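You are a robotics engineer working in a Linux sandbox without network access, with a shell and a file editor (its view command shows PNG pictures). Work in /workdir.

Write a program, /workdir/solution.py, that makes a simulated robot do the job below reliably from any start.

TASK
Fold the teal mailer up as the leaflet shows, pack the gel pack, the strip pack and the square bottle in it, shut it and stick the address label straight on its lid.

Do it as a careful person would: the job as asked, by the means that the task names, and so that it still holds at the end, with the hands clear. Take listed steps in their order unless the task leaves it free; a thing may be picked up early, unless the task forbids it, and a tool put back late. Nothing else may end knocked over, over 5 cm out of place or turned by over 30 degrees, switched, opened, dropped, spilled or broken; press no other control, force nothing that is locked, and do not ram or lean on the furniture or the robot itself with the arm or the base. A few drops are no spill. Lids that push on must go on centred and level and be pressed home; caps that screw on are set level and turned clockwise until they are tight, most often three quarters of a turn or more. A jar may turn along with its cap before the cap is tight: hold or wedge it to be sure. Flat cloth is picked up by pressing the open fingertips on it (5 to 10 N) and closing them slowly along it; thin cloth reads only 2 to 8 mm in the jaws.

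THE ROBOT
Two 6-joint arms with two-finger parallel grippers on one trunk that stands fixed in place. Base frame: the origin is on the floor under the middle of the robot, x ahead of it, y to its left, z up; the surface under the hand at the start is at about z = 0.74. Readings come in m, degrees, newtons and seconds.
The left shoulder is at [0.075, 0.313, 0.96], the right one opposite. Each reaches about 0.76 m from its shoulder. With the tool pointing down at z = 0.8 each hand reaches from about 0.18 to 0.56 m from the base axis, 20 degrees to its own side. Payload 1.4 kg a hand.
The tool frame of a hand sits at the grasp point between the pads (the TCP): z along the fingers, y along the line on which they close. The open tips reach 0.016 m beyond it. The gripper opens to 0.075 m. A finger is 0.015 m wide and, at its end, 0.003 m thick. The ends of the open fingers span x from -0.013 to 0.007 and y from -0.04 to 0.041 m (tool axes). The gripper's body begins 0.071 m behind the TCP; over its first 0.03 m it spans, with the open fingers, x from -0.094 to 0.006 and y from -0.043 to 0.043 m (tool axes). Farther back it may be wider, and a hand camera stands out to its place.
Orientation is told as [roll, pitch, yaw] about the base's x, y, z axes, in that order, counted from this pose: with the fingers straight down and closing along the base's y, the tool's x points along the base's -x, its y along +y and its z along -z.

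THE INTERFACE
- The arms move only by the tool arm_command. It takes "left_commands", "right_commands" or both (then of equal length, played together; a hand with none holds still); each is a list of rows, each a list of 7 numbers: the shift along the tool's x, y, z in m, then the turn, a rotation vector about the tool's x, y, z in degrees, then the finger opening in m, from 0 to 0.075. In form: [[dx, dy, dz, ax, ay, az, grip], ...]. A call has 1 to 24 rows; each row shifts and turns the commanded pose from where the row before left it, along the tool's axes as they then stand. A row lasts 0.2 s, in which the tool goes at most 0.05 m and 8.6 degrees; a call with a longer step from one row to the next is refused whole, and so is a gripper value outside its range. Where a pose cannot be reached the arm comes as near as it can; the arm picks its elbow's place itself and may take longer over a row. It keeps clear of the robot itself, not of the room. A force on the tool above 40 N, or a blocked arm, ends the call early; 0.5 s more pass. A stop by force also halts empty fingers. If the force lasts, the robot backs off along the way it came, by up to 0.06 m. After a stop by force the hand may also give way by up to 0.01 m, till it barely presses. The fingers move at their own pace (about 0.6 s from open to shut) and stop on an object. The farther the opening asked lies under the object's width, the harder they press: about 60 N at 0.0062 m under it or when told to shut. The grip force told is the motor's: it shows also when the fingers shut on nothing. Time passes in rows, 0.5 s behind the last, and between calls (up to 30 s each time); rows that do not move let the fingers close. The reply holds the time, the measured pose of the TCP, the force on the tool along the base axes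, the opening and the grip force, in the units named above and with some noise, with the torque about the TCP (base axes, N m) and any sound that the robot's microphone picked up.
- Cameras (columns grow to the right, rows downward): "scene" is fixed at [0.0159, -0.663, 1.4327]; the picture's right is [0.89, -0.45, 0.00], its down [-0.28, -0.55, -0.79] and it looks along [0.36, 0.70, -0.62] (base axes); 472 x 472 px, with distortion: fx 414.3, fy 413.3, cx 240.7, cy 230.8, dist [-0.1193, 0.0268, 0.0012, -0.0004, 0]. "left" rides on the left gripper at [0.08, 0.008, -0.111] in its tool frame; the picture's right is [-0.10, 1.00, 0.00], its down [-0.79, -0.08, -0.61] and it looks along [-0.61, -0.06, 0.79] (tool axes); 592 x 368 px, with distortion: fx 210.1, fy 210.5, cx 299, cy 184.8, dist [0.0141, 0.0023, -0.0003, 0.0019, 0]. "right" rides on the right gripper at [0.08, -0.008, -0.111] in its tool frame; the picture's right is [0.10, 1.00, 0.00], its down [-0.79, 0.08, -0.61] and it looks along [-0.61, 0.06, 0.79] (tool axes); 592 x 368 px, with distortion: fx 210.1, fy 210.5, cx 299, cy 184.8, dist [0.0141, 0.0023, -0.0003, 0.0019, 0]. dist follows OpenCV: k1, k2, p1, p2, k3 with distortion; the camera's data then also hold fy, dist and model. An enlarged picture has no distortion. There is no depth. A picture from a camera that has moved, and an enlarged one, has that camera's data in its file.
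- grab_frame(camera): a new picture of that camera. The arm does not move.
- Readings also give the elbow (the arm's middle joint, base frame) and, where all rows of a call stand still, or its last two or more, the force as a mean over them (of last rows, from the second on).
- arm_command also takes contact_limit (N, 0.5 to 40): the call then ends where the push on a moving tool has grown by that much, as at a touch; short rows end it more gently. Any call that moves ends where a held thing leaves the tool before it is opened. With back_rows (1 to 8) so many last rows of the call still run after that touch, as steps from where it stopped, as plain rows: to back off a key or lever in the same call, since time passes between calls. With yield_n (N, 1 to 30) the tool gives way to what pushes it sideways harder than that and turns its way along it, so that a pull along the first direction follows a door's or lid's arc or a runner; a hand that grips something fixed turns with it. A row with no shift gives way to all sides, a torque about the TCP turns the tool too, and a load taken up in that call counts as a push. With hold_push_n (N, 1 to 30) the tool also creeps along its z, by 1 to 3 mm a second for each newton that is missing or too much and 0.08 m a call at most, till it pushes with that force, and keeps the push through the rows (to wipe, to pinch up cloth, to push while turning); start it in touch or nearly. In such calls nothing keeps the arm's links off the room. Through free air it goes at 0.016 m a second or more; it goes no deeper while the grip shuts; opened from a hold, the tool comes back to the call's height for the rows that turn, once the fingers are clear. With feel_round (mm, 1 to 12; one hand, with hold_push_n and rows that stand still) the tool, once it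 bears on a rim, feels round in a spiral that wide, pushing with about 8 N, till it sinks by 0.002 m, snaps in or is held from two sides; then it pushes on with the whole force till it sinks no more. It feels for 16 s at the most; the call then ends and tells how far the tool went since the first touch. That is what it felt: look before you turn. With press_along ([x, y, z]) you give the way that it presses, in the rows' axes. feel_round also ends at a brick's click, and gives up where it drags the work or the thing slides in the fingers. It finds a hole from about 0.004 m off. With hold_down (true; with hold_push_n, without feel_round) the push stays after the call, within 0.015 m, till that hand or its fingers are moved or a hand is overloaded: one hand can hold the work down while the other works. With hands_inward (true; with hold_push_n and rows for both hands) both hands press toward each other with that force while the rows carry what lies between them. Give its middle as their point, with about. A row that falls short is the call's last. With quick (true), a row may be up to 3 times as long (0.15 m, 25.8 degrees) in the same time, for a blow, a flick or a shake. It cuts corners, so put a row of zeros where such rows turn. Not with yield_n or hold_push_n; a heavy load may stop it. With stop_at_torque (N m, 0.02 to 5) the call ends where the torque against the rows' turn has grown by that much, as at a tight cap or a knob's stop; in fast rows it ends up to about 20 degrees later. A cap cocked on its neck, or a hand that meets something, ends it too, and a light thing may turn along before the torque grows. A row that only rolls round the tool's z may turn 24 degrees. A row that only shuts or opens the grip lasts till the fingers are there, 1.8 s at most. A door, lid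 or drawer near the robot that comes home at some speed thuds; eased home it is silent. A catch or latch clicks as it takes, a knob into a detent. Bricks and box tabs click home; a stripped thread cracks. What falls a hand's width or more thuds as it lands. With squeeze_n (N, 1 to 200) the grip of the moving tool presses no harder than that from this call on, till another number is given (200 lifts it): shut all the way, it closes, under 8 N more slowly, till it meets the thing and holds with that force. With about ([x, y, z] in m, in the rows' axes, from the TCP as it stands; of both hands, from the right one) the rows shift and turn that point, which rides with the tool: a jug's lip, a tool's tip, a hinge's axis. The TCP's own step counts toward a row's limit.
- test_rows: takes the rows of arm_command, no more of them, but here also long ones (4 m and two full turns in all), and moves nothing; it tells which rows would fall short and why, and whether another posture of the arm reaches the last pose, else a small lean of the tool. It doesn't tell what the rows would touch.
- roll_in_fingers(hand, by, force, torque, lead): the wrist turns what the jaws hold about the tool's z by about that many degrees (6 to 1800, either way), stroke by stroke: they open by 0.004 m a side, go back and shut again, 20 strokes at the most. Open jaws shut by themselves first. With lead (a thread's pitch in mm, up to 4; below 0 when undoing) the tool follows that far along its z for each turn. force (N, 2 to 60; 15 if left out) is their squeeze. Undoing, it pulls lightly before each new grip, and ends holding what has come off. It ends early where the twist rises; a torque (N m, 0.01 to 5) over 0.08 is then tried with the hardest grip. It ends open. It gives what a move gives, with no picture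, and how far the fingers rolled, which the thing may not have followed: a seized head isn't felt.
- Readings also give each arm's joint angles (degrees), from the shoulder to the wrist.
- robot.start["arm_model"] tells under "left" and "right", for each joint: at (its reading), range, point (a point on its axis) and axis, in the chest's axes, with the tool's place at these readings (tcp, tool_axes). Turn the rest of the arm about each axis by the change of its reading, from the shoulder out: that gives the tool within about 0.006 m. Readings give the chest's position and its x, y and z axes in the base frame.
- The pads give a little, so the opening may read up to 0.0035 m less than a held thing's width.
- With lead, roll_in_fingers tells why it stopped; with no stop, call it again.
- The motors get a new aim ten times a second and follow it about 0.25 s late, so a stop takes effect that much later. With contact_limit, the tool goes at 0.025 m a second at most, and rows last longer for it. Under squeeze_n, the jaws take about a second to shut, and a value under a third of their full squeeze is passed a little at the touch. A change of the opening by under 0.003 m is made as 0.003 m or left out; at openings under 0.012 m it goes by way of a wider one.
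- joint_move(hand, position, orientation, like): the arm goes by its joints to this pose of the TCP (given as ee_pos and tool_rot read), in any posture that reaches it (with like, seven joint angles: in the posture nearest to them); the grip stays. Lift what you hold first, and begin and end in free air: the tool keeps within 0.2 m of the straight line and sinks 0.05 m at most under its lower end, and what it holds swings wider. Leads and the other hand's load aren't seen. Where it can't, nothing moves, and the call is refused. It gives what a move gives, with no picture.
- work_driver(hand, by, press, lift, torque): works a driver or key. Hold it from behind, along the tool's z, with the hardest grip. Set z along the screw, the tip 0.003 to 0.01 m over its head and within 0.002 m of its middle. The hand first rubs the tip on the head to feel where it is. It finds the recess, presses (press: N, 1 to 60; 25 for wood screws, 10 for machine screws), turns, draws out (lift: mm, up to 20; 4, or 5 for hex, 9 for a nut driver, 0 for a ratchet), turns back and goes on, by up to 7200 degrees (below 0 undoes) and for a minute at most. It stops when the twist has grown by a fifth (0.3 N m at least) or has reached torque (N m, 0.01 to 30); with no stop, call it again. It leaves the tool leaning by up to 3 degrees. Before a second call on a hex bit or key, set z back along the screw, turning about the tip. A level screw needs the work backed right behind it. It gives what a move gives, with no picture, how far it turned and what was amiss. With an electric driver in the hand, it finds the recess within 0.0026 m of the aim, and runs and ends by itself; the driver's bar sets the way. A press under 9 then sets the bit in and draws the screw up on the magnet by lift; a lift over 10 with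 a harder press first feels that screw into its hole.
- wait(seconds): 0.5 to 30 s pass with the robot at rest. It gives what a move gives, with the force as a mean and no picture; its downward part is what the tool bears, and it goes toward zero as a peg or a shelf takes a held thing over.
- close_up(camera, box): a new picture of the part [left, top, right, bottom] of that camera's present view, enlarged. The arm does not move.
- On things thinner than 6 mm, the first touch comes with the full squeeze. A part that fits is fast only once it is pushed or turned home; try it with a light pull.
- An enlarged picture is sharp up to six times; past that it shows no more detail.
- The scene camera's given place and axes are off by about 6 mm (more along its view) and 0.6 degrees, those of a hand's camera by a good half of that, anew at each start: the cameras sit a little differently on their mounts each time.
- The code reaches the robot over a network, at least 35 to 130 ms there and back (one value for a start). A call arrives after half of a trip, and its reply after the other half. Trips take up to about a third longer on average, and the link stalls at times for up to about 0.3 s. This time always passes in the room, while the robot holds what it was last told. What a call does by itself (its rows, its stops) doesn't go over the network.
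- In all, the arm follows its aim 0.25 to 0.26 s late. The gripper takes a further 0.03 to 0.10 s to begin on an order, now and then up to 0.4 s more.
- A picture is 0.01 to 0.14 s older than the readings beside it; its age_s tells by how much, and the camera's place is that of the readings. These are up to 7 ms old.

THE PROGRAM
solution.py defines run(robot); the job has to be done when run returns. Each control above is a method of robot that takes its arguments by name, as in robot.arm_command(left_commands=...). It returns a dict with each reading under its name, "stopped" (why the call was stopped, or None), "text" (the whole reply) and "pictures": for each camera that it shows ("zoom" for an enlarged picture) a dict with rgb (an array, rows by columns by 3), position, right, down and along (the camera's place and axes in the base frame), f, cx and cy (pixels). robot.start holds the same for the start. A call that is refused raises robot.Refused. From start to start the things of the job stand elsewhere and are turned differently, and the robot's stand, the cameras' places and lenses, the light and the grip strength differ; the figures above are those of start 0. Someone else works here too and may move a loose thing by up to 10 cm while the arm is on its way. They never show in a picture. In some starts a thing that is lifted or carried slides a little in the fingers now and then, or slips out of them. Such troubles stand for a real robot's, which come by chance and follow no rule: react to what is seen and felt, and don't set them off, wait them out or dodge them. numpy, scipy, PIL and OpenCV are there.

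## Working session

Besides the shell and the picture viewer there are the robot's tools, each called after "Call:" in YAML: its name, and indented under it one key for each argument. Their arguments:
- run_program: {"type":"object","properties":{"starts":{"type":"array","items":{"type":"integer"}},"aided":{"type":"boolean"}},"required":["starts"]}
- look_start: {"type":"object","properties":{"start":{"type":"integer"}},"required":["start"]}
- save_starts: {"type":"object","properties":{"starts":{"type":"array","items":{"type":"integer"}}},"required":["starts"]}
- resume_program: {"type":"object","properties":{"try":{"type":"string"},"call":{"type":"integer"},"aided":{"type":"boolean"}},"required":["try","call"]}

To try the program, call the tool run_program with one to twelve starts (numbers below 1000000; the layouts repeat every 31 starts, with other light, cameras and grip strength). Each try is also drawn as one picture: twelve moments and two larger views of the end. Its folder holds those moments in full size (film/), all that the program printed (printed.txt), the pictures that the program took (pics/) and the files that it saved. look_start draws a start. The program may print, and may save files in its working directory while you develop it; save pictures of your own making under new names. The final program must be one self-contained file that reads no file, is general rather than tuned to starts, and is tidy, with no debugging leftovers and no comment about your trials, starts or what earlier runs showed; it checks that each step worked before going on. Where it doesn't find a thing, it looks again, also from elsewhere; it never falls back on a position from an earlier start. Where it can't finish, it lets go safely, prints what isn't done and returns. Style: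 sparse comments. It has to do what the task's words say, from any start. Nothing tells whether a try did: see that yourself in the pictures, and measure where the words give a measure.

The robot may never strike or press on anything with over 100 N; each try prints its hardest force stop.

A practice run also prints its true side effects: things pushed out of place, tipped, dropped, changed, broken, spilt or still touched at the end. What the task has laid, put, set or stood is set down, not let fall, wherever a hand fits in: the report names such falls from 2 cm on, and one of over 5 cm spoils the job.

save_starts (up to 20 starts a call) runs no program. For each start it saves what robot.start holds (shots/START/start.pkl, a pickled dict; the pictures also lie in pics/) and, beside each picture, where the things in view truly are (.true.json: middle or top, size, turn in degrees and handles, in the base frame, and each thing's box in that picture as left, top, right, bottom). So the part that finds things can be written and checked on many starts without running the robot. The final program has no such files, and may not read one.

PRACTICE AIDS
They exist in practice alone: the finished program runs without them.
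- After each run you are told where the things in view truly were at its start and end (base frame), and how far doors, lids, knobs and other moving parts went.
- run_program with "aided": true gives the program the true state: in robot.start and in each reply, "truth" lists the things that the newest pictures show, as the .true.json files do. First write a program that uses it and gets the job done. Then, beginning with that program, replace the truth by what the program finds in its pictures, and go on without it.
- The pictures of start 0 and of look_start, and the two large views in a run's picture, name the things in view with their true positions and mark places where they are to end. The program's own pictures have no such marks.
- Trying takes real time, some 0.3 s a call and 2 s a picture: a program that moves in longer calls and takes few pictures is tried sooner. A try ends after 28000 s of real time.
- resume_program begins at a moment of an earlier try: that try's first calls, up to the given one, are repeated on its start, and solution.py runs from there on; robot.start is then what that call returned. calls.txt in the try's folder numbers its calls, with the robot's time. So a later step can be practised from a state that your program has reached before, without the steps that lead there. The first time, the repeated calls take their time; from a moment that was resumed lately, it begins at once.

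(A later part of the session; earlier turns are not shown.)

```bash
cd /workdir; cat src/a_geom.py src/b_arm.py src/c_model.py src/c_room.py
```

```text
"""Folds the teal mailer, packs it, shuts it and labels it. Lengths in mm, angles in degrees."""
import itertools
import re

import cv2
import numpy as np
from scipy.optimize import least_squares
from scipy.spatial import ConvexHull, cKDTree
from scipy.spatial.transform import Rotation

X, Y, Z = np.eye(3)
DOWN = np.diag([-1.0, 1.0, -1.0])
TABLE = 740.0
SIGNS = {count: list(itertools.product((1, -1), repeat=count)) for count in (1, 2, 3)}


class Failure(Exception):
    pass


class NoRoom(Failure):
    pass


# ---------------------------------------------------------------- geometry

def vec(*a):
    return np.array(a, float)


def unit(v):
    v = np.asarray(v, float)
    return v / np.maximum(np.linalg.norm(v, axis=-1, keepdims=True), 1e-12)


def sin(a):
    return np.sin(np.radians(a))


def cos(a):
    return np.cos(np.radians(a))


def bearing(v):
    return float(np.degrees(np.arctan2(v[1], v[0])))


def wrap(a, period=360.0):
    return (a + period / 2) % period - period / 2


def turn(rotvec):
    return cv2.Rodrigues(np.radians(np.asarray(rotvec, float)))[0]


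def rotvec(R):
    return Rotation.from_matrix(R[:3, :3]).as_rotvec(degrees=True)


def pose(p=(0, 0, 0), R=None):
    T = np.eye(4)
    T[:3, 3] = p
    if R is not None:
        T[:3, :3] = R[:3, :3]
    return T


def inv(T):
    return pose(-T[:3, :3].T @ T[:3, 3], T[:3, :3].T)


def apply(T, points):
    return np.asarray(points, float) @ T[:3, :3].T + T[:3, 3]


def about(point, rv):
    R = turn(rv)
    return pose(point - R @ point, R)


def flat(x, y, yaw, z=TABLE):
    return pose((x, y, z), turn(Z * yaw))


def shifted(T, d):
    return pose(T[:3, 3] + d, T)


def blend(A, B, t):
    return pose(A[:3, 3] + t * (B[:3, 3] - A[:3, 3]), A[:3, :3] @ turn(t * rotvec(inv(A) @ B)))


# ---------------------------------------------------------------- arms

WRIST = vec(-44.0, 0, -166.3)
TIP = vec(0, 0, 16.0)
UPPER, FORE, FORE_RISE, DROP = 264.0, np.hypot(245, 60), bearing((245, 60)), 74.0
LOW = vec(-140, -88, 20, -88, -88, -118)
HIGH = vec(140, 118, 175, 88, 88, 118)
STIFFNESS = vec(80, 80, 80, 10, 11, 10) * np.radians(1000)
FRICTION = vec(0.24, 0.54, 0.45, 0.31, 0.37, 0.33)
SIDE = {'left': 1, 'right': -1}


def forward(side, q):
    """Pose of the fingertips for joint angles q."""
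    pitch, rise = q[1] + q[2] + q[3] - 180, 90 + FORE_RISE - q[1] - q[2]
    r = 20 + UPPER * sin(q[1]) + FORE * cos(rise) - DROP * sin(pitch)
    z = 960 + UPPER * cos(q[1]) + FORE * sin(rise) - DROP * cos(pitch)
    R = turn(Z * q[0]) @ turn(Y * pitch) @ turn(X * q[4]) @ turn(Z * q[5]) @ DOWN
    return pose(vec(60 + r * cos(q[0]), 300 * side + r * sin(q[0]), z) + R @ (TIP - WRIST), R)


def inverse(side, T):
    """Joint angles for a fingertip pose, and the room left to the nearest limit."""
    w = apply(T, WRIST - TIP) - (60, 300 * side, 960)
    swing = bearing(w)
    R = turn(-Z * swing) @ T[:3, :3] @ DOWN
    pitch = bearing((R[2, 2], R[0, 2]))
    lean = -np.degrees(np.arcsin(np.clip(R[1, 2], -1, 1)))
    r, z = np.hypot(w[0], w[1]) - 20 + DROP * sin(pitch), w[2] + DROP * cos(pitch)
    d = np.hypot(r, z)
    up = bearing((r, z)) + np.degrees(np.arccos(min(1, (UPPER ** 2 + d * d - FORE ** 2) / (2 * UPPER * d))))
    rise = bearing((r - UPPER * cos(up), z - UPPER * sin(up)))
    q = vec(swing, 90 - up, FORE_RISE + up - rise, pitch + 90 - FORE_RISE + rise, lean, bearing((R[1, 1], R[1, 0])))
    return q, min((q - LOW).min(), (HIGH - q).min()) + min(0, UPPER + FORE - d)


def levers(side, q):
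    """The torque on each joint for a unit push of the fingertips along x, y and z."""
    return np.array([forward(side, q + d)[:3, 3] - forward(side, q)[:3, 3] for d in np.eye(6) / 100]) * np.degrees(100)


def axes(side, q):
    return np.array([rotvec(forward(side, q + d) @ inv(forward(side, q))) for d in np.eye(6) / 100]) * 100


def bent(side, T, push):
    """The pose to command so that the fingertips push like this at T."""
    q = inverse(side, T)[0]
    return forward(side, q + levers(side, q) @ push / STIFFNESS)


class Aim:
    """A waypoint: the fingertips' pose, opening and push, the folds that have changed by then, and what may be touched."""

    def __init__(self, T, grip=None, push=(0, 0, 0), folds=None, touch=(), twist=(0, 0, 0)):
        self.T, self.grip, self.folds, self.touch = T, grip, folds or {}, touch
        self.push, self.twist = np.array(push, float), np.array(twist, float)


class Arm:
    """One arm. Its poses are those of the point between the fingertips."""

    def __init__(self, name, reading):
        self.name, self.side = name, SIDE[name]
        self.bias, self.slack, self.strayed = np.zeros(6), np.zeros(6), False
        self.note(reading)
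        self.grip = min(75.0, self.width)
        self.restart(self.read)

    def note(self, reading):
        R = Rotation.from_euler('xyz', reading[self.name + '_tool_rot'], degrees=True).as_matrix() @ DOWN
        self.read = pose(np.array(reading[self.name + '_ee_pos']) * 1000, R) @ pose(TIP)
        self.width = reading[self.name + '_grip_width'] * 1000

    def restart(self, T):
        self.sent, self.wanted, self.push, self.twist = T, T, np.zeros(3), np.zeros(3)

    def to_true(self, T, bias=None):
        q = inverse(self.side, T)[0]
        return forward(self.side, q + (self.bias if bias is None else bias)) @ inv(forward(self.side, q)) @ T

    def to_read(self, T):
        return self.to_true(T, -self.bias)

    def room(self, T):
        return inverse(self.side, self.to_read(T))[1]

    @property
    def at(self):
        return self.to_true(self.read)

    @property
    def goal(self):
        return self.to_true(self.wanted)

    @property
    def lag(self):
        return np.linalg.norm((self.wanted - self.read)[:3, 3])

    @property
    def force(self):
        """The push of the fingertips, from how far the soft joints have given."""
        q = inverse(self.side, self.read)[0]
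        given = inverse(self.side, self.sent)[0] - q
        A = levers(self.side, q) / (STIFFNESS * FRICTION)[:, None]
        return np.linalg.lstsq(A, given / FRICTION, rcond=None)[0]

    def stiffness(self, along):
        return 1 / (np.square(levers(self.side, inverse(self.side, self.read)[0]) @ along) / STIFFNESS).sum() / np.radians(1)

    def push_for(self, shift):
        """How much more push it takes to make up for this shift of the fingertips."""
        J = levers(self.side, inverse(self.side, self.read)[0])
        return np.linalg.solve(J.T @ (J / STIFFNESS[:, None]) * np.radians(1), shift)

    def commands(self, stations):
        """Poses to command so that the joints, with their give and friction, pass through these stations."""
        last, out = inverse(self.side, self.read)[0], []
        for T, grip, (push, twist) in stations:
            q, room = inverse(self.side, T)
            if room < -12:
                raise Failure(f'the {self.name} arm cannot reach far enough')
            self.slack, last = np.clip(self.slack + (q - last) / 0.25, -1, 1), q
            give = levers(self.side, q) @ push / STIFFNESS if push.any() else 0
            give = give + (axes(self.side, q) @ twist / STIFFNESS if twist.any() else 0)
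            out.append((forward(self.side, np.clip(q + FRICTION * self.slack + give, LOW, HIGH)), grip))
        return out


def row(A, B, grip):
    step = pose(TIP) @ inv(A) @ B @ pose(-TIP)
    return [*map(float, step[:3, 3] / 1000), *map(float, rotvec(step)), float(np.clip(grip, 0, 75)) / 1000]


def rows_needed(A, B, speed, spin):
    step = row(A, B, 0)
    return max(np.linalg.norm(step[:3]) * 5000 / speed, np.linalg.norm(step[3:6]) * 5 / spin)


class Body:
    """Sends fingertip paths of one or both arms to the robot."""

    def __init__(self, robot):
        self.robot = robot
        self.left, self.right = Arm('left', robot.start), Arm('right', robot.start)
        self.clicks = 0

    def note(self, reply):
        for arm in (self.left, self.right):
            arm.note(reply)
            if reply['stopped']:
                arm.restart(arm.read)
                arm.strayed = True
        self.clicks += ''.join(re.findall('heard:.*', reply['text'])).count('click')
        return reply

    def move(self, paths, speed=150, spin=32, rest=0, again=2, **options):
        """Plays lists of poses or aims (arm -> list) in step. Where card springs out of the fingers, it goes on."""
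        stations = {arm: [(arm.wanted, arm.grip, np.array([arm.push, arm.twist]))] for arm in paths}
        count, leg_of_station, leg_of_row = max(map(len, paths.values())), [], []
        for k in range(count):
            legs, n = {}, 1
            for arm, path in paths.items():
                A, g, f = stations[arm][-1]
                aim = path[min(k, len(path) - 1)]
                aim = aim if isinstance(aim, Aim) else Aim(aim)
                B = arm.to_read(aim.T)
                n = max(n, rows_needed(A, B, speed, spin), np.linalg.norm(aim.push - f[0]) / 3)
                legs[arm] = A, B, g, g if aim.grip is None else aim.grip, f, np.array([aim.push, aim.twist])
            n = int(np.ceil(n - 1e-6))
            leg_of_station += [k] * n
            for arm, (A, B, g, h, f, e) in legs.items():
                stations[arm] += [(blend(A, B, t), g + (h - g) * t, f + (e - f) * t) for t in np.arange(1, n + 1) / n]
        tracks = {arm: [(arm.sent, arm.grip)] + arm.commands(s[1:] + s[-1:] * rest) for arm, s in stations.items()}
        rows = {arm: [] for arm in paths}
        for i, k in enumerate(leg_of_station + [count - 1] * rest):
            n = int(max(rows_needed(t[i][0], t[i + 1][0], 240, 42) for t in tracks.values())) + 1
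            leg_of_row += [k] * n
            for arm, t in tracks.items():
                steps = [blend(t[i][0], t[i + 1][0], j / n) for j in range(n + 1)]
                rows[arm] += [row(A, B, t[i + 1][1]) for A, B in zip(steps, steps[1:])]
        for arm in paths:
            arm.sent, (arm.wanted, arm.grip, (arm.push, arm.twist)) = tracks[arm][-1][0], stations[arm][-1]
        holders = {other: [Aim(other.goal, other.grip, other.push)] for other in (self.left, self.right)
                   if other not in paths and other.push.any()}
        for i in range(0, len(leg_of_row), 24):
            part = {arm.name + '_commands': r[i:i + 24] for arm, r in rows.items()}
            reply = self.note(self.robot.arm_command(**part, **options))
            if reply['stopped']:
                if holders:
                    self.move(holders, again=0)
                slipped = re.findall(r'row (\d+).*left the tool', reply['stopped'])
                if slipped and again:
                    done = min(i + int(slipped[0]), len(leg_of_row)) - 1
                    for arm in paths:
                        arm.grip = rows[arm][done][6] * 1000
                    remaining = {arm: path[min(leg_of_row[done], len(path) - 1):] for arm, path in paths.items()}
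                    return self.move(remaining, speed, spin, rest, again - 1, **options)
                break
            for arm in paths:
                short = re.findall(arm.name + r' hand out of reach.*short by ([\d.]+) m', reply['text'])
                arm.strayed |= bool(short)
                if short and float(short[0]) > 0.025:
                    arm.restart(arm.read)
                    raise Failure(f'the {arm.name} hand cannot reach far enough')
        return reply

    def jump(self, arm, T):
        """A move by the joints, which also renews the commanded pose."""
        goal = arm.to_read(T)
        angles = Rotation.from_matrix(goal[:3, :3] @ DOWN).as_euler('xyz', degrees=True)
        try:
            reply = self.robot.joint_move(hand=arm.name, position=(apply(goal, -TIP) / 1000).tolist(),
                                          orientation=angles.tolist())
        except self.robot.Refused:
            return False
        arm.restart(goal)
        arm.strayed = False
        return not self.note(reply)['stopped']


# ---------------------------------------------------------------- the mailer
# Its frame: origin under the middle of the floor, x to the right, y toward the lid.

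HALF = 1.5


def mirrored(half):
    return half + [(-x, y) for x, y in half[::-1]]


def die_cut():
    """name -> (parent, point on the crease, outward direction, outline) in the flat blank."""
    ear = [(95, 56.8), (139.5, 56.8), (143.3, 61), (143.3, 93), (119, 107.3), (95, 109)]
    wing = [(87, 114.3), (92, 114.7), (100, 117.3), (110, 124.5), (120, 135), (128.5, 146.5), (135, 157),
            (135, 191.7), (87, 208.8)]
    flap = [(81.8, 216), (81.8, 246), (80, 254.5), (75.4, 260.7), (69.2, 265), (61, 267)]
    panels = {'floor': (None, (0, 0), (0, 0), mirrored([(98.3, -54), (98.3, 54)])),
              'front': ('floor', (0, -54), (0, -1), mirrored([(95, -111.3), (95, -54)])),
              'back': ('floor', (0, 54), (0, 1), mirrored([(95, 54), (95, 112)])),
              'lid': ('back', (0, 112), (0, 1), mirrored([(87, 112), (87, 216)])),
              'flap': ('lid', (0, 216), (0, 1), mirrored(flap))}
    for s in (1, -1):
        parts = {'front ear': ('front', 95, [(x, -y) for x, y in ear[::-1]]),
                 'back ear': ('back', 95, ear),
                 'wing': ('lid', 87, wing),
                 'outer': ('floor', 98.3, [(98.3, -55), (156.3, -55), (156.3, 55), (98.3, 55)]),
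                 'top': (('outer', s), 156.3, [(156.3, -51), (163, -50.7), (163, 50.7), (156.3, 51)]),
                 'inner': (('top', s), 163, [(163, -50.7), (218.1, -48.4), (218.1, 48.4), (163, 50.7)])}
        for name, (parent, at, outline) in parts.items():
            panels[name, s] = parent, (s * at, 0), (s, 0), [(s * x, y) for x, y in outline[::s]]
    return {name: (parent, vec(*at, HALF), vec(*out, 0), np.array([(*p, HALF) for p in outline]))
            for name, (parent, at, out, outline) in panels.items()}


PANELS = die_cut()
NAMES = list(PANELS)
CREASES = NAMES[1:]


def frames(angles):
    """Where the folds take each panel, in the mailer's frame."""
    out = {'floor': np.eye(4)}
    for name in CREASES:
        parent, at, outward, _ = PANELS[name]
        out[name] = out[parent] @ about(at, vec(outward[1], -outward[0], 0) * angles.get(name, 0))
    return out


def cut_edges(step=4.0):
    """Points along the cut edges: panel index, place and outward direction."""
    found = []
    for k, (name, (_, _, _, outline)) in enumerate(PANELS.items()):
        for a, b in zip(outline, np.roll(outline, -1, 0)):
            n, d = int(np.linalg.norm(b - a) / step), unit(b - a)
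            out = vec(d[1], -d[0], 0)
            for t in (np.arange(n) + 0.5) / max(n, 1):
                p = a + t * (b - a)
                joined = any(cv2.pointPolygonTest(o[3][:, :2].astype('f4'), tuple((p + out / 2)[:2]), False) >= 0
                             for o in PANELS.values())
                notch, tab = name == 'front' and abs(p[0]) < 12, abs(p[0]) > 218 and 16 < abs(p[1]) < 40
                if not (joined or notch or tab):
                    found.append((k, p, out))
    for s in (1, -1):
        for t in (1, -1):
            for y in (21, 26, 31, 36):
                found += [(0, vec(s * 88.8, t * y, HALF), s * X), (0, vec(s * 93.6, t * y, HALF), -s * X)]
            found += [(0, vec(s * 91.2, t * 16.8, HALF), t * Y), (0, vec(s * 91.2, t * 39.6, HALF), -t * Y)]
    for a in (30, 60, 90, 120, 150):
        found.append((1, vec(10.4 * cos(a), 10.4 * sin(a) - 111.3, HALF), -vec(cos(a), sin(a), 0)))
    return [np.array(column) for column in zip(*found)]


EDGE_PANEL, EDGE_AT, EDGE_OUT = cut_edges()


def panel_points(outline, step=6.0):
    rim = [a + t * (b - a) for a, b in zip(outline, np.roll(outline, -1, 0))
           for t in np.arange(0, 1, step / np.linalg.norm(b - a))]
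    low, high = outline.min(0), outline.max(0)
    inside = [(x, y, HALF) for x in np.arange(low[0] + 4, high[0], 9) for y in np.arange(low[1] + 4, high[1], 9)
              if cv2.pointPolygonTest(outline[:, :2].astype('f4'), (x, y), False) > 0]
    return np.array(rim + inside)


POINTS = {name: panel_points(panel[3]) for name, panel in PANELS.items()}


# ---------------------------------------------------------------- room for the hands

NOTHING = np.zeros((0, 3))


def block(xs, ys, zs):
    return np.array([(x, y, z) for x in xs for y in ys for z in zs], float)


def solid(T, size, step=10.0):
    """Points that fill a cuboid."""
    return apply(T, block(*(np.linspace(-s / 2, s / 2, int(s / step) + 2) for s in size)))


CASING = [block((-94, 6), (-48, 48), (-117, -80)), block((-76, -12), (-32, 32), (-215, -117)),
          block((66, 100), (-22, 22), (-150, -115)), block((-20, 70), (-8, 8), (-140, -120))]
FINGER_CUTS = [block((x, 6), (0, t), (z,)) for z, x, t in ((0, -6, 3), (-22, -24, 8), (-45, -48, 18), (-62, -92, 27),
                                                           (-80, -94, 28))]
FINGER = [np.vstack(pair) for pair in zip(FINGER_CUTS, FINGER_CUTS[1:])]
CASING_FACES, FINGER_FACES = ([np.unique(ConvexHull(part).equations.round(6), axis=0) for part in parts]
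                              for parts in (CASING, FINGER))
CASING_POINTS = np.unique(np.vstack([(p[:, None] + p).reshape(-1, 3) / 2 for p in CASING]), axis=0)
BULK, BULK_RADII = np.array([(87, -8, -136), (-44, -6, -195), (-37, -2, -59)]), vec(31, 52, 88)


def fingers(width):
    return [(part + Y * width / 2) * (1, s, 1) for s in (1, -1) for part in FINGER]


def hand_points(T, width):
    return apply(T, np.vstack([CASING_POINTS] + fingers(width)))


def outside(faces, p):
    return min((p @ H[:, :3].T + H[:, 3]).max(1).min() for H in faces) if len(p) else 50.0


def hand_gaps(T, width, points):
    """How far the nearest of the points lies from the gripper's casing and from its fingers."""
    p = apply(inv(T), points)
    p = p[(abs(p - (0, 0, -105)) < (130, 90, 140)).all(1)]
    near = p[(p[:, 2] > -100) & (p[:, 0] < 30)]
    return (outside(CASING_FACES, p[p[:, 2] < -50]),
            outside(FINGER_FACES, np.c_[near[:, 0], abs(near[:, 1]) - width / 2, near[:, 2]]))


def link_points(side, T):
    """Points along the middle of the wrist's motor, the wrist and the forearm."""
    q = inverse(side, T)[0]
    out, wrist = vec(cos(q[0]), sin(q[0]), 0), apply(T, WRIST - TIP)
    pitch = q[1] + q[2] + q[3] - 180
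    knuckle = wrist + DROP * (out * sin(pitch) + Z * cos(pitch))
    elbow = vec(60, 300 * side, 960) + out * (20 + UPPER * sin(q[1])) + Z * UPPER * cos(q[1])
    motor = wrist + 65 * (out * cos(pitch) - Z * sin(pitch))
    return np.vstack([np.linspace(motor, wrist, 3), (wrist + knuckle) / 2, np.linspace(knuckle, elbow, 8)])


class Posture:
    """An arm as an obstacle."""

    def __init__(self, side, T, width):
        self.T, self.width, self.points, self.links = T, width, hand_points(T, width), link_points(side, T)

    def gap(self, other):
        gaps = [np.linalg.norm(self.links[:, None] - other.links, axis=2).min() - 100]
        for a, b in ((self, other), (other, self)):
            gaps += [*hand_gaps(a.T, a.width, b.points), np.linalg.norm(a.points[:, None] - b.links, axis=2).min() - 52]
        return min(gaps)

    def link_gap(self, points):
        return np.linalg.norm(self.links[:7, None] - points[::3], axis=2).min(initial=90) - 40

    def table_gap(self):
        z = self.points[:, 2] - TABLE
        upper = apply(inv(self.T), self.points)[:, 2] < -30
        return min(z[upper].min(), self.links[:, 2].min() - TABLE - 45)

    def trunk_gap(self):
        x, y, z = apply(self.T, BULK).T
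        gaps = [np.linalg.norm(np.maximum(v, 0), axis=0) + np.minimum(v.max(0), 0)
                for v in (np.array([x - 150, z - 845]), np.array([x - 100, abs(abs(y) - 300) - 40, z - 962]))]
        return (np.minimum(*gaps) - BULK_RADII).min()


def search(misses, usual, spread, tries=24):
    """The values within the spread that miss least, with a slight liking for the usual ones."""
    usual, spread = np.array(usual, float), np.array(spread, float)

    def residuals(u):
        return np.r_[misses(usual + u * spread), 0.25 * u]

    def cost(u):
        return np.square(residuals(u)).sum()

    best = np.zeros(len(usual))
    if cost(best) > 0.02:
        best = least_squares(residuals, best, jac=lambda u: slopes(residuals, u), bounds=(-1, 1), max_nfev=10,
                             ftol=0.02).x
    if cost(best) > 1:
        guess = min(np.random.default_rng(0).uniform(-0.8, 0.8, (tries, len(usual))), key=cost)
        best = min(best, least_squares(residuals, guess, jac=lambda u: slopes(residuals, u), bounds=(-1, 1),
                                       max_nfev=10, ftol=0.02).x, key=cost)
    return usual + best * spread


def slopes(function, x, step=0.03):
    here = function(x)
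    return np.array([function(x + d) - here for d in np.eye(len(x)) * step]).T / step
```

```bash
cd /workdir; cat src/e_job.py src/h_pack.py
```

```text
# ---------------------------------------------------------------- planning moves

def hand(p, yaw, lean=0.0, toward=None):
    """Fingertips at p, the sloping side of the fingers toward yaw, the tips leaning toward a bearing."""
    toward = yaw if toward is None else toward
    return pose(p, turn(vec(sin(toward), -cos(toward), 0) * lean) @ turn(Z * yaw) @ DOWN)


def sided(s, T):
    """A hand's pose in the mailer's frame, mirrored where s is -1."""
    return np.diag([s, 1, 1, 1]) @ T @ np.diag([1, s, 1, 1])


def backed(T, d):
    return T @ pose((0, 0, -d))


def in_reach(arm, T):
    """The pose, drawn toward the shoulder as far as the arm needs."""
    inward = unit((vec(60, 300 * arm.side, 0) - T[:3, 3]) * (1, 1, 0))
    return next((E for d in range(0, 200, 8) if arm.room(E := shifted(T, inward * d)) > 6), T)


def joint_line(arm, A, B):
    a, b = inverse(arm.side, A)[0], inverse(arm.side, B)[0]
    n = int(max(np.linalg.norm(A[:3, 3] - B[:3, 3]) / 28, abs(a - b).max() / 12)) + 1
    swept = [forward(arm.side, a + t * (b - a)) for t in np.arange(1, n) / n]
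    straight = [pose(p, T) for p, T in zip(np.linspace(A[:3, 3], B[:3, 3], n + 1)[1:], swept)]
    return (straight if all(arm.room(T) > 1 for T in straight) else swept) + [B]


class Mover:
    # The room wanted: to joint limits, the table, the trunk, things from casing and fingers, and the other arm.
    ROOM = vec(6, 12, 20, 12, 5, 20)
    edge = 0.0

    def __init__(self, robot):
        self.robot = robot
        self.body = Body(robot)
        self.left, self.right = self.body.left, self.body.right
        self.sight = Sight(robot, self.body)
        self.finder = Finder(self.sight)
        self.places, self.things, self.cards = {}, {}, {}

    def other(self, arm):
        return self.left if arm is self.right else self.right

    def go(self, arm, *path, **options):
        return self.body.move({arm: list(path)}, **options)

    def rest_pose(self, arm):
        return hand((300, 290 * arm.side, 940), -45 * arm.side, 25)

    def way(self, v, s=1):
        return self.sight.place[:3, :3] @ (vec(*v) * (s, 1, 1))

    def card(self, changes):
        """Points on each panel after these changes to the folds and the place."""
        folds = {**self.sight.folds, **changes}
        place = folds.pop('place', self.sight.place)
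        key = tuple(folds.values())
        if key not in self.cards:
            if len(self.cards) > 300:
                self.cards.clear()
            self.cards[key] = {name: apply(T, POINTS[name]) for name, T in frames(folds).items()}
        return {name: apply(place, points) for name, points in self.cards[key].items()}

    def obstacles(self, changes):
        return {name: p[p[:, 2] > TABLE + 8] for name, p in {**self.card(changes), **self.things}.items()}

    def crowding(self, changes):
        """How far the mailer would fall short of room to the things, the trunk and the table's edge."""
        card = np.vstack(list(self.card(changes).values()))[::3]
        gaps = [cKDTree(points).query(card, distance_upper_bound=60)[0].min() for points in self.things.values()]
        gaps += [card[:, 0].min() - 150, apply(changes['place'], block((-70, 70), (-54, 54), (0,)))[:, 0].min() - self.edge + 15]
        return np.maximum(0, 1 - np.array(gaps) / 25)

    def postures(self, arm, aim=None):
        """Where the arm is and, if it pushes, where it is commanded to be."""
        aim = aim or Aim(arm.goal, arm.grip, arm.push)
        poses = [aim.T] + ([bent(arm.side, aim.T, aim.push)] if np.linalg.norm(aim.push) > 3 else [])
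        return [Posture(arm.side, T, aim.grip) for T in poses]

    def room(self, scenes):
        """The room of each hand in each scene (arm -> aim); an arm that is left out stays where it is."""
        present, found = {arm: self.postures(arm) for arm in (self.left, self.right)}, []
        for scene in scenes:
            placed = {**present, **{arm: self.postures(arm, aim) for arm, aim in scene.items()}}
            apart = min(a.gap(b) for a in placed[self.left] for b in placed[self.right])
            parts = self.obstacles({k: v for aim in scene.values() for k, v in aim.folds.items()})
            for arm, aim in scene.items():
                me = placed[arm][0]
                firm, soft = (np.vstack([NOTHING] + [p for name, p in parts.items() if (name in aim.touch) == touched])
                              for touched in (False, True))
                casing, finger = hand_gaps(aim.T, aim.grip, firm)
                found.append((min(arm.room(p.T) for p in placed[arm]), me.table_gap(),
                              min(p.trunk_gap() for p in placed[arm]),
                              min(casing, hand_gaps(aim.T, aim.grip, soft)[0], me.link_gap(firm), me.link_gap(soft)),
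                              finger, apart))
        return np.array(found)

    def wants(self, scenes):
        """How far the scenes fall short of the room wanted."""
        flips = 0
        for arm in (self.left, self.right):
            joints = [inverse(arm.side, scene[arm].T)[0][5] for scene in scenes if arm in scene]
            flips += (abs(np.diff(joints)) > 170).sum()
        moved = [self.crowding(aim.folds) for scene in scenes for aim in scene.values() if 'place' in aim.folds]
        return np.r_[np.ravel(moved), np.maximum(0, 1 - self.room(scenes) / self.ROOM).ravel(), 10.0 * flips]

    def plan(self, make, usual, spread, choices=((),)):
        """Values near the usual ones, after one of the choices, for which the scenes from make have room."""
        def cost(choice, values):
            return np.square(self.wants(make(*choice, *values))).sum()

        found = []
        for choice in sorted(choices, key=lambda choice: cost(choice, usual)):
            values = search(lambda values: self.wants(make(*choice, *values)), usual, spread)
            found.append((cost(choice, values), (*choice, *values)))
            if found[-1][0] < 0.3:
                break
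        best = min(found)[1]
        least = self.room(make(*best)).min(0)
        log('plan', make.__name__, np.round(best), least.round(), min(found)[0], why(self, make(*best)))
        if (least < (0, -2, -5, -4, -4, -8)).any():
            raise NoRoom('the hands have no room')
        return best

    def plan_scenes(self, make, *ranges):
        return make(*self.plan(make, *ranges))

    def route(self, arm, T, grip):
        """A clear way from where the hand is to T."""
        A, best = arm.goal, (np.inf, None)
        for rise, out in [(0, 0)] + [(r, o) for o in (0, 70, 150) for r in (30, 70, 120, 180, 240)]:
            tops = [pose((*E[:2, 3], max(E[2, 3], min(A[2, 3], T[2, 3]) + rise)), E) for E in (A, T)]
            tops = [shifted(E, (-out / 3, out * arm.side, 0)) for E in tops] if rise else []
            stops = [A, *tops, T]
            aims = [Aim(E, grip) for P, Q in zip(stops, stops[1:]) for E in joint_line(arm, P, Q)]
            cost = (rise + out) / 500 + 3 * np.square(self.wants([{arm: aim} for aim in aims])[:-7]).sum()
            if cost < best[0]:
                best = cost, aims
            if best[0] < 0.3 + rise / 500:
                break
        if best[0] > 2:
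            log('route', arm.name, best[0], self.room([{arm: aim} for aim in best[1]]).min(0).round(), len(best[1]), why(self, [{arm: aim} for aim in best[1]]))
        return best[1]

    def travel(self, arm, aim, *then, **options):
        if arm.strayed:
            self.body.jump(arm, arm.at)
        return self.go(arm, *self.route(arm, aim.T, aim.grip), *then, **options)

    def park(self, arm):
        self.travel(arm, Aim(self.rest_pose(arm), arm.grip), speed=200)

    def overview(self, arms):
        """Pictures of the table from above, ending in the rest pose."""
        shots = []
        for x, z, lean in ((300, 1010, 0), (470, 1000, 18), (None, None, None)):
            self.body.move({arm: [Aim(hand((x, 300 * arm.side, z), 0, lean) if x else self.rest_pose(arm), 0)]
                            for arm in arms}, speed=200, rest=1)
            shots += [self.sight.shoot(arm.name) for arm in arms]
        return shots

    def note_thing(self, name, place):
        self.places[name] = place
        if name == LABEL:
            self.things[name] = solid(place @ pose((0, 25, -FEEDER_TOP / 2)), (120, 143, FEEDER_TOP), 15)
        else:
            self.things[name] = solid(place @ pose(Z * SIZES[name][2] / 2), SIZES[name])

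    def find(self, name, shots, near=None):
        """Looks for a thing in the pictures: on its side of the table, or at a place and then round about it."""
        x, y, _ = np.moveaxis(GRID, 2, 0)
        table = (x > self.edge) & (x < 820) & (abs(y) < 600)
        if near is None:
            areas = [((y < -100) if name == LABEL else (y > -50), 0.45)]
        else:
            areas = [(np.hypot(x - near[0, 3], y - near[1, 3]) < reach, least) for reach, least in ((22, 0.7), (150, 0.45))]
        for area, least in areas:
            score, place = self.finder.search(name, shots, table & area, self.places)
            if score > least:
                fitted = self.finder.refine(name, shots, place)
                if np.linalg.norm((fitted - place)[:3, 3]) < 22:
                    self.note_thing(name, fitted)
                    log('find', name, score, off(name, fitted))
                    return True
        log('missed', name, score)
        return False

    def survey(self):
        arms = self.left, self.right
        shots = self.overview(arms) + [self.sight.shoot('scene')]
        log('blank', self.sight.find_blank(shots[-3:]))
        for shot in shots[::-1][:3]:
            log('fit', self.sight.fit([shot], (24, 18, 12, 8, 5, 3, 3)))
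        for arm in arms:
            self.calibrate(arm)
        for shot in shots:
            self.finder.sort_pixels(shot)
        keep_shots(self, 'survey', shots)
        self.edge, self.things['border'] = self.finder.free_table(shots)
        far = self.things['border'][(self.things['border'][:, 0] > self.edge + 300) & (abs(self.things['border'][:, 1]) < 450)]
        self.things['leaflet'] = np.vstack([far + (0.3 * z, 0, z) for z in range(15, 200, 25)])
        log('edge', self.edge, far[:, 0].min(), err(self))
        for name in SIZES:
            if not self.find(name, [shot for shot in shots if shot.camera == ('right' if name == LABEL else 'left')]):
                raise Failure(f'the {name} is not to be seen')

    def calibrate(self, arm):
        centre, s, tips = apply(self.sight.place, (0, 40, 0)), arm.side, False
        ahead = bearing(centre - (60, 300 * s, 0))
        for back, height, yaw, lean, toward in ((60, 110, 0, 25, 0), (30, 70, -60, 25, -40), (10, 60, 0, 15, 0),
                                                (50, 70, 70, 25, 50)):
            p = centre + (-back * cos(ahead), -back * sin(ahead), height)
            self.go(arm, Aim(in_reach(arm, hand(p, ahead + s * yaw, lean, ahead + s * toward)), 0 if tips else 75), rest=1)
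            tips = tips or self.sight.see_fingertips(arm)
            log('calib', tips, self.sight.fit([self.sight.shoot(arm.name)], (14, 10, 6, 4, 3)))
        self.go(arm, Aim(self.rest_pose(arm), 0))




# ---------------------------------------------------------------- the things to pack

# Where each lies in the mailer, how the hand leans as it sets it down, and how far before that place it comes down.
SLOTS = {GEL: (flat(-24, -5, 0, 3), -4, 0), STRIPS: (flat(-26, -5, 0, 20), -4, 0), BOTTLE: (flat(46, 12, 90, 3), 43, 10)}
CLEAR_FROM = 335


def grasp(name, place, flip, lean):
    """The fingertips across a thing that lies at this place."""
    height = SIZES[name][2]
    tip = max(6, height / 2 - 4)
    return place @ hand((cos(flip) * (0.65 * height - tip) * np.tan(np.radians(lean)), 0, tip), flip, lean)


class Packer(Closer):
    def pick_aims(self, name, place, *stance):
        T, wide = grasp(name, place, *stance), min(75, SIZES[name][1] + 30)
        return [Aim(in_reach(self.left, backed(T, 75)), wide), Aim(T, wide, touch=(name,)),
                Aim(shifted(T, Z * 38), SIZES[name][1], touch=(name,))]

    def holds(self, name):
        return -3.5 < self.left.width - SIZES[name][1] < 3

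    def glance(self, arm):
        shot = self.sight.shoot(arm.name)
        self.finder.sort_pixels(shot)
        return shot

    def seek(self, arm, name):
        self.park(arm)
        shots = self.overview([arm])
        for shot in shots:
            self.finder.sort_pixels(shot)
        keep_shots(self, 'lost', shots)
        if not self.find(name, shots):
            raise Failure(f'the {name} is not to be seen')

    def spot(self, name):
        """Looks again from where the left hand is; tells whether the thing still lies where it was."""
        arm, old = self.left, self.places[name]
        if not self.find(name, [self.glance(arm)], old):
            self.seek(arm, name)
            return False
        change = inv(old) @ self.places[name]
        if abs(bearing(change[:, 0])) > 90:
            self.note_thing(name, self.places[name] @ flat(0, 0, 180, 0))
        return np.linalg.norm(change[:2, 3]) < 20 and abs(wrap(bearing(change[:, 0]), 180)) < 15

    def pick(self, name, flip, lean):
        arm = self.left
        self.travel(arm, self.pick_aims(name, self.places[name], flip, min(lean, 5))[0], rest=1)
        if not self.spot(name):
            return False
        above, there, lifted = self.pick_aims(name, self.places[name], flip, lean)
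        self.go(arm, above, Aim(backed(there.T, 35), there.grip))
        self.go(arm, there, speed=90, rest=1)
        self.go(arm, Aim(there.T, 0), rest=8, squeeze_n=10)
        if arm.width > SIZES[name][1] + 1:
            self.go(arm, Aim(there.T, 0), rest=5)
        log('picked', name, arm.width, state(self, arm))
        self.in_hand = inv(arm.at) @ self.places[name]
        if self.holds(name):
            self.go(arm, Aim(lifted.T, 0), speed=80)
        if not self.holds(name):
            self.go(arm, Aim(arm.goal, there.grip), above, squeeze_n=200)
            return False
        del self.things[name]
        return True

    def put_down(self, name, place, T, play, *way):
        """Lowers the held thing till it rests, lets go and draws back; tells whether all of that went as it should."""
        arm = self.left
        self.go(arm, *(way or [shifted(T, Z * 10)]), speed=70, rest=1)
        kept = self.holds(name)
        self.go(arm, Aim(T, 0, -Z * 1.5), speed=25, rest=1)
        log('down', name, state(self, arm))
        self.go(arm, Aim(T, SIZES[name][1] + play), rest=3, squeeze_n=200)
        self.go(arm, backed(T, 30), in_reach(arm, backed(T, 85)), speed=90)
        self.note_thing(name, place)
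        return kept

    def free_spots(self, name):
        """Places beside the work, the nearest first."""
        others = cKDTree(np.vstack([points for other, points in self.things.items() if other != name])[:, :2])
        spots, start = [], self.places[name]
        for x, y, yaw in block(np.arange(max(self.edge + 45, 290), 540, 15), np.arange(380, 520, 15), range(0, 360, 30)):
            spot = flat(x, y, yaw)
            corners = apply(spot, corners_of(name))
            if corners[:, 1].min() > CLEAR_FROM + 15 and corners[:, 0].min() > self.edge + 15 and np.hypot(x - 60, y - 300) < 490:
                gap = others.query(solid(spot, SIZES[name], 25)[:, :2])[0].min()
                spots.append((np.linalg.norm((spot - start)[:2, 3]) / 5 + abs(wrap(yaw - bearing(start[:, 0]))) / 4
                              + 10 * max(0, 45 - gap) - y / 4, x, y, yaw))
        return [flat(*spot[1:]) for spot in sorted(spots)]

    def pull_near(self, name):
        """Hooks the shut fingertips behind a thing that lies too far out to be grasped, and draws it nearer."""
        arm = self.left

        def pulling(side, yaw, lean, beyond):
            place = self.places[name]
            out = unit((place[:3, 3] - (60, 300, 0)) * (1, 1, 0))
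            across = place[:3, 1] * np.sign(place[:3, 1] @ out)
            T = hand(place[:3, 3] + across * (SIZES[name][1] / 2 + beyond) + Z * 7, bearing(out) + side * yaw, lean, bearing(out))
            drawn = shifted(T, -unit(across + out) * (beyond + 60))
            over = shifted(T, Z * (SIZES[name][2] + 8) - out * 10)
            return [{arm: aim} for aim in (Aim(in_reach(arm, backed(over, 50)), 0), Aim(over, 0), Aim(T, 0),
                                           Aim(drawn, 0, touch=(name,)), Aim(shifted(drawn, Z * 55 + out * 5), 0, touch=(name,)))]

        stance = self.plan(pulling, (40, 42, 32), (50, 20, 22), SIGNS[1])
        self.travel(arm, pulling(*stance)[0][arm], rest=1)
        if self.spot(name):
            self.go(arm, *[scene[arm] for scene in pulling(*stance)[1:]], speed=70, rest=1)
            self.go(arm, in_reach(arm, backed(arm.goal, 50)), rest=1)
            self.note_thing(name, shifted(self.places[name], unit((vec(60, 300, TABLE) - self.places[name][:3, 3])) * 55))
            self.spot(name)

    def set_aside(self, name, clear_from=CLEAR_FROM):
        """Moves a thing that lies in the way of the folding, or too far out for packing, to a place beside the work."""
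        arm = self.left
        for _ in range(7):
            if self.things[name][:, 1].min() > clear_from and np.hypot(*self.places[name][:2, 3] - (60, 300)) < 510:
                return
            spots = self.free_spots(name)

            def moving(k, flip, lean):
                return [{arm: aim} for place in (self.places[name], spots[k]) for aim in self.pick_aims(name, place, flip, lean)]

            try:
                k, *stance = self.plan(moving, (10,), (40,), [(k, flip) for k in (0, 3, 10, 30) for flip in (0, 180)])
            except NoRoom:
                self.pull_near(name)
                continue
            if self.pick(name, *stance):
                _, there, lifted = self.pick_aims(name, spots[k], *stance)
                self.go(arm, *joint_line(arm, arm.goal, lifted.T), speed=120)
                if not self.put_down(name, spots[k], there.T, 25):
                    self.spot(name)
        raise Failure(f'the {name} cannot be moved aside')

    def slot_aims(self, name, lean, slid=0, **changes):
        place, (slot, _, ahead) = changes.get('place', self.sight.place), SLOTS[name]
        T, width = grasp(name, place @ slot @ pose(-X * slid), 0, lean), SIZES[name][1]
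        over, changes = shifted(T, Z * 70 - place[:3, 1] * ahead), {**changes, 'back': 89, 'lid': 0}
        return [Aim(over, width, folds=changes), Aim(T, width, folds=changes, touch=[*SLOTS, *NAMES])]

    def slid_in_hand(self, name, flip):
        """How far the held thing lies off its place between the fingers, along its length."""
        expected = self.left.at @ self.in_hand
        shot = self.glance(self.left)
        keep_shots(self, 'over', [shot])
        seen = self.finder.refine(name, [shot], expected, (0, 4), 'not card or blue' if name == STRIPS else 'not card')
        log('in hand', (inv(expected) @ seen)[:3, 3], rotvec(inv(expected) @ seen))
        return (inv(expected) @ seen)[0, 3] * cos(flip)

    def lies_inside(self, name):
        """Whether a thing that has left the fingers shows inside the mailer."""
        inside = (abs(apply(inv(self.sight.place), GRID)[..., :2]) < (70, 35)).all(2)
        score, place = self.finder.search(name, [self.glance(self.left)], inside, {})
        if score > 0.45:
            self.note_thing(name, place)
        return score > 0.45

    def pack(self, name):
        arm, (slot, usual, _) = self.left, SLOTS[name]

        def packing(flip, lean):
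            aims = self.pick_aims(name, self.places[name], flip, lean) + self.slot_aims(name, lean)
            return [{arm: aim} for aim in aims]

        for _ in range(5):
            self.set_aside(name, -np.inf)
            flip, lean = self.plan(packing, (usual,), (6,), ((0,), (180,)))
            if not self.pick(name, flip, lean):
                continue
            self.look(self.right, moved=6)
            over = self.slot_aims(name, lean)[0].T
            beside, before = (pose(apply(self.sight.place, (x, y, over[2, 3] - TABLE)), over) for x, y in ((-265, 50), (-190, -25)))
            self.go(arm, *joint_line(arm, arm.goal, in_reach(arm, shifted(arm.goal, Z * 35))), speed=120)
            self.travel(arm, Aim(beside, 0), before, over, speed=120, rest=1)
            slid = self.slid_in_hand(name, flip) if self.holds(name) else np.inf
            done = abs(slid) < 20
            if done:
                over, T = (aim.T for aim in self.slot_aims(name, lean, slid - np.clip(slid, -5, 5)))
                done = self.put_down(name, self.sight.place @ slot, T, 8, over, shifted(over, -Z * 62), shifted(T, Z * 4))
                snap(self, 'packed', ('left',), arm=arm)
                log('packed', name, off(name, self.places[name]))
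            done = done or not self.holds(name) and self.lies_inside(name)
            self.go(arm, shifted(before, Z * 15), shifted(beside, Z * 15))
            if done:
                return
            above, there, lifted = self.pick_aims(name, self.places[name], flip, lean)
            if self.holds(name):
                self.travel(arm, Aim(lifted.T, 0))
                self.put_down(name, self.places[name], there.T, 25)
            else:
                self.go(arm, Aim(arm.goal, above.grip), squeeze_n=200)
                self.spot(name)
        raise Failure(f'the {name} cannot be packed')

    def fill(self):
        def filling(*there):
            away = Aim(self.rest_pose(self.right), 0)
            scenes = [{self.left: self.slot_aims(name, lean, place=flat(*there))[1], self.right: away}
                      for name, (_, lean, _) in SLOTS.items()]
            return scenes + [{self.right: self.holding(flat(*there))}]

        self.set_tray(flat(*self.plan(filling, (max(self.edge + 50, 385), 10, -50), (30, 60, 15))))
        save(self, 'tray')
        for name in SLOTS:
            self.pack(name)
        self.park(self.left)
        for name in SLOTS:
            del self.things[name]
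```

```bash
cd /workdir; for s in 4 7 3 23 20; do ls runs/090_start$s/ | grep -E "down|held|over" | tr '\n' ' '; echo; done; cat dev/mont.py dev/part.sh dev/show.sh; cat dev/devtools.py
```

```text
s145_over.jpg s166_down.jpg s168_held.jpg s179_over.jpg 
s144_over.jpg s165_down.jpg s167_held.jpg s178_over.jpg 
s144_over.jpg s165_down.jpg s167_held.jpg s178_over.jpg 
s139_over.jpg s160_down.jpg s162_held.jpg s174_over.jpg 
s116_over.jpg s137_down.jpg s139_held.jpg s150_over.jpg s507_down69.jpg s509_down72.jpg s511_down81.jpg s513_down90.jpg s515_down90.jpg shots_343_over.pkl shots_370_over.pkl shots_391_over.pkl state_hover.pkl 
import sys,cv2,numpy as np
def mont(files,out,cols=3,scale=1.0):
    ims=[cv2.imread(f) if isinstance(f,str) else f for f in files]
    ims=[cv2.resize(i,None,fx=scale,fy=scale,interpolation=cv2.INTER_AREA if scale<1 else cv2.INTER_CUBIC) for i in ims]
    h=max(i.shape[0] for i in ims);w=max(i.shape[1] for i in ims)
    rows=(len(ims)+cols-1)//cols
    M=np.zeros((rows*h,cols*w,3),np.uint8)
    for k,i in enumerate(ims):
        M[k//cols*h:k//cols*h+i.shape[0],k%cols*w:k%cols*w+i.shape[1]]=i
        if isinstance(files[k],str): cv2.putText(M,files[k].split('/')[-1][:-4],(k%cols*w+3,k//cols*h+12),0,0.4,(0,255,255),1)
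    cv2.imwrite(out,M)
if __name__=='__main__':
    mont(sys.argv[4:],sys.argv[1],int(sys.argv[2]),float(sys.argv[3]))
#!/bin/bash
# part.sh run_start from-pattern [n lines]
cd /workdir; sed -n "/$2/,\$p" runs/$1/log.txt | grep -v "^  \|^Traceback" | head -${3:-40} | sed -E 's/ (fe|be|o|t|i)[LR]=(79|8[0-9]|9[0-9]|10[01])(\([-+][0-9]+\))?//g; s/ +/ /g; s/\[ /[/g; s/\.([] ])/\1/g' | cut -c1-${W:-200}
#!/bin/bash
# usage: show.sh [start] [cols] [scale] [glob]
cd /workdir; d=$(ls -d runs/*_start${1:-*} | sort | tail -1); echo $d; date +%T; sed -E 's/ (fe|be|o|t|i)[LR]=(79|8[0-9]|9[0-9]|10[01])//g; s/ +/ /g' $d/log.txt | cut -c1-${W:-260}
rm -f pics/m.png; ls $d/${4:-s*}.jpg >/dev/null 2>&1 && python3 dev/mont.py pics/m.png ${2:-5} ${3:-0.65} $d/${4:-s*}.jpg
import pickle, time, traceback
np.set_printoptions(precision=1, suppress=True, linewidth=200)
_LOG = open('log.txt', 'w')
class Spy:
    def __init__(self, robot):
        self.r = robot; self.start = robot.start; self.Refused = robot.Refused; self.n = 0; self.base = 0; self.truth = {}; self.last = robot.start
        self.take(robot.start)
    def take(self, r):
        self.fresh = {t['name']: t for t in r.get('truth', [])}
        self.truth.update(self.fresh)
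    def __getattr__(self, name):
        def call(**k):
            self.n += 1
            r = getattr(self.r, name)(**k)
            self.take(r)
            if 'clock' in r: self.last = r
            odd = [l for l in r['text'].split('\n') if not l.startswith(('left_', 'right_', 'chest', 'clock', 'right joints', 'left joints')) and 'times; it has' not in l and 'stops so far' not in l and l.strip()]
            if (odd or r['stopped']) and name not in ('grab_frame',): log('   !', name, (r['stopped'] or '')[:70], [o[:150] for o in odd if not o.startswith('stopped')])
            return r
        return call
SPY = None
def log(*a):
    a = [round(float(v), 2) if isinstance(v, (float, np.floating)) else v for v in a]
    print(f'[{SPY.n}]' if SPY else '', *a, file=_LOG, flush=True)
SHORT = {'teal mailer ' + k: v for k, v in {'front wall': 'front', 'back wall': 'back', 'lid': 'lid', 'tuck flap': 'flap'}.items()}
for _s, _n in ((1, 'right'), (-1, 'left')):
    for _k, _v in {'front ear': 'front ear', 'back ear': 'back ear', 'lid wing': 'wing', 'outer wall': 'outer', 'wall top': 'top', 'inner wall': 'inner'}.items():
        SHORT[f'teal mailer {_n} {_k}'] = (_v, _s)
def nm(n): return n if isinstance(n, str) else {'front ear': 'fe', 'back ear': 'be', 'wing': 'w', 'outer': 'o', 'top': 't', 'inner': 'i'}[n[0]] + 'LR'[n[1] > 0]
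def true_folds(fresh=True): return {SHORT[k]: t['now'] for k, t in (SPY.fresh if fresh else SPY.truth).items() if k in SHORT}
def truth_line():
    m = SPY.truth.get('teal mailer')
    if not m: return ''
    return f"{m['centre']} {m['yaw']} t{m['tilt']} " + ' '.join(f'{nm(k)}={v:.0f}' for k, v in true_folds().items() if abs(v) > .5)
def state(job, arm):
    B = inv(job.sight.place)
    return f"{arm.name[0]} at {apply(B, arm.at[:3, 3])} goal {apply(B, arm.goal[:3, 3])} F {B[:3, :3] @ arm.force} w {arm.width:.1f}"
def snap(job, tag, cams=('scene',), focus=None, arm=None):
    got = {}
    for cam in cams:
        if cam == 'scene':
            c, r = focus or ((0, 40, 40), 170)
            shot = job.sight.zoom('scene', apply(job.sight.place, vec(*c) + r * np.vstack([np.eye(3), -np.eye(3)]) * (1, 1, .6)), 0)
        else: shot = job.sight.shoot(cam)
        got.update(SPY.fresh)
        im = np.ascontiguousarray(shot.rgb[..., ::-1]).astype('u1')
        if cam != 'scene': im = np.ascontiguousarray(im[::-1, ::-1])
        cv2.imwrite(f's{SPY.n:03d}_{tag}.jpg', im)
    SPY.fresh = got
    log(tag, truth_line(), '|', state(job, arm) if arm else '')
def save(job, tag):
    d = {k: v for k, v in vars(job).items() if k not in ('robot', 'body', 'left', 'right', 'sight', 'cards', 'finder')}
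    d = {k: ('Pinch', v.name, v.flip, v.along, v.radius, v.slant) if isinstance(v, Pinch) else v for k, v in d.items()}
    pickle.dump(dict(n=SPY.n + SPY.base, job=d, finder=(job.finder.free, job.finder.tints), left=vars(job.left), right=vars(job.right), x=job.sight.x, P=job.sight.P, mount=job.sight.mount,
                     pictures={c: {**p, 'rgb': np.asarray(p['rgb']).shape} for c, p in SPY.start['pictures'].items()}), open(f'state_{tag}.pkl', 'wb'))
    log('SAVED', tag)
def restore(blob):
    import base64
    r = SPY.wait(seconds=0.5)
    d = min((pickle.loads(base64.b64decode(b)) for b in blob), key=lambda d: sum(np.linalg.norm(Arm(n, r).read[:3, 3] - d[n]['read'][:3, 3]) for n in SIDE))
    SPY.base = d['n']
    SPY.start = {**r, 'pictures': {c: {**p, 'rgb': np.zeros(p['rgb'], 'u1')} for c, p in d['pictures'].items()}}
    job = Job(SPY)
    vars(job).update({k: Pinch(*v[1:]) if isinstance(v, tuple) and v[:1] == ('Pinch',) else v for k, v in d['job'].items()}); vars(job.left).update(d['left']); vars(job.right).update(d['right'])
    job.finder.free, job.finder.tints = d.get('finder', (True, {}))
    job.sight.mount = d['mount']; job.sight.keep(d['x'], d['P']); job.body.note(r)
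    return job
def run(robot):
    global SPY
    SPY = Spy(robot); t0 = time.time()
    try:
        experiment(restore(BLOB) if BLOB else Job(SPY))
    except Exception:
        log(traceback.format_exc()); print('EXC')
    log('real', time.time() - t0, 'cpu', time.process_time())
import os
START = int(os.getcwd().split('start')[-1]) if 'start' in os.getcwd() else 0
def ang(*names): f = true_folds(); return ','.join(f'{f[n]:.0f}' if n in f else '?' for n in names)
def tf(name): return true_folds(False).get(name, 0)
def sync(job, place=True, cam='scene'):
    """take the folds (and the place if it has moved) from the truth"""
    for k, v in true_folds(False).items(): job.sight.expect(k, v, 3)
    m = SPY.truth['teal mailer']; T = flat(m['centre'][0] * 1000, m['centre'][1] * 1000, m['yaw'])
    d = inv(job.sight.place) @ T
    if np.linalg.norm(d[:2, 3]) > 4 or abs(bearing(d[:, 0])) > 1.6: job.sight.expect_place(T, 3); log('moved', d[:2, 3], bearing(d[:, 0]))
def wrench(job, arm):
    q = inverse(arm.side, arm.read)[0]; given = inverse(arm.side, arm.sent)[0] - q
    tau = (given - FRICTION * arm.slack) * STIFFNESS
    W = np.array([rotvec(forward(arm.side, q + d) @ inv(forward(arm.side, q))) for d in np.eye(6) / 100]) * 100
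    s = np.linalg.lstsq(np.c_[levers(arm.side, q), W * 100] / (STIFFNESS * FRICTION)[:, None], tau / (STIFFNESS * FRICTION), rcond=0.02)[0]
    B = job.sight.place[:3, :3].T
    return f"F{B @ s[:3]} M{(B @ s[3:] * 10).round()}cNm ft{(B @ SPY.last[arm.name + '_ft_torque'] * 100).round()} dR{B @ rotvec(arm.goal @ inv(arm.at))} dp{B @ (arm.goal - arm.at)[:3, 3]} w{arm.width:.1f}"
def look(job, cam, spread=6):
    S = job.sight; shot = S.shoot(cam); old = S.place
    for k, v in true_folds(False).items(): S.expect(k, v, 2)
    S.expect_place(S.place, spread); r = S.fit([shot], (14, 10, 6, 4, 3)); d = inv(old) @ S.place
    log('look', cam, r, d[:3, 3], bearing(d[:, 0]))
def true_things(job, edge):
    job.edge = edge
    for n, size in (('gel pack', (90, 48, 17)), ('strip pack', (85, 36, 17)), ('square bottle', (85, 30, 30))):
        t = SPY.truth.get(n)
        if t: job.things[n] = solid(pose(np.array(t['centre']) * 1000, turn(Z * t['yaw'])), size)
    t = SPY.truth['address label']; T = pose(np.array(t['centre']) * 1000, turn(Z * t['yaw']))
    job.things['feeder'] = solid(T @ pose((0, 25, -37)), (120, 143, 75), 15)
def err(job):
    if 'teal mailer' not in SPY.truth: return ''
    m = SPY.truth['teal mailer']; d = inv(flat(m['centre'][0] * 1000, m['centre'][1] * 1000, m['yaw'])) @ job.sight.place
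    f = job.sight.folds
    return f"err {d[:3, 3]} {bearing(d[:, 0]):.1f} " + ' '.join(f'{nm(k)}={v:.0f}({f[k] - v:+.0f})' for k, v in true_folds(False).items() if abs(v) > 3 or abs(f[k] - v) > 3)
def why(job, scenes):
    out = []; R = job.room(scenes); k = 0
    for i, scene in enumerate(scenes):
        parts = job.obstacles({k: v for aim in scene.values() for k, v in aim.folds.items()})
        for arm, aim in scene.items():
            for c in np.nonzero(R[k] < job.ROOM * 0.6)[0]:
                what = ['reach', 'table', 'trunk', 'casing', 'finger', 'arms'][c]
                me = Posture(arm.side, aim.T, aim.grip)
                if c == 3: what += ':' + min((g, nm(n) if n in PANELS else str(n), w) for n, p in parts.items() for g, w in ((hand_gaps(aim.T, aim.grip, p)[0], ''), (me.link_gap(p), '*')))[1]
                if c == 4: what += ':' + min((hand_gaps(aim.T, aim.grip, p)[1], nm(n) if n in PANELS else str(n)) for n, p in parts.items() if n not in aim.touch)[1]
                if c == 0: what += str(inverse(arm.side, aim.T)[0].round())
                out.append(f'{i}{arm.name[0]}.{what}={R[k, c]:.0f}')
            k += 1
    return ' '.join(out[:8])
def off(name, place):
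    t = SPY.truth.get(name)
    if place is None or not t: return ''
    return f"at {place[:3, 3] - Z * TABLE} off {place[:2, 3] - np.array(t['centre'][:2]) * 1000} {wrap(bearing(place[:, 0]) - t['yaw'], 360 if name == LABEL else 180):.1f}"
def keep_shots(job, tag, shots):
    out = [dict(camera=s.camera, picture={**s.picture, 'rgb': cv2.imencode('.png', np.asarray(s.picture['rgb']))[1]}, hands=s.hands, T=s.T) for s in shots]
    pickle.dump(dict(shots=out, truth=dict(SPY.truth), x=job.sight.x, P=job.sight.P, mount=job.sight.mount), open(f'shots_{SPY.n:03d}_{tag}.pkl', 'wb'))
def label_truth(job):
    t, m = SPY.fresh.get('address label'), SPY.truth.get('teal mailer lid')
    if not t: return 'no label'
    b = SPY.truth['teal mailer']
    return f"TRUE label {t['centre']} {t['yaw']} t{t['tilt']} {t['foot_top_z']} lid {m['centre']} {m.get('yaw')} {m['now']} box {b['centre']} {b['yaw']}"
#END
```

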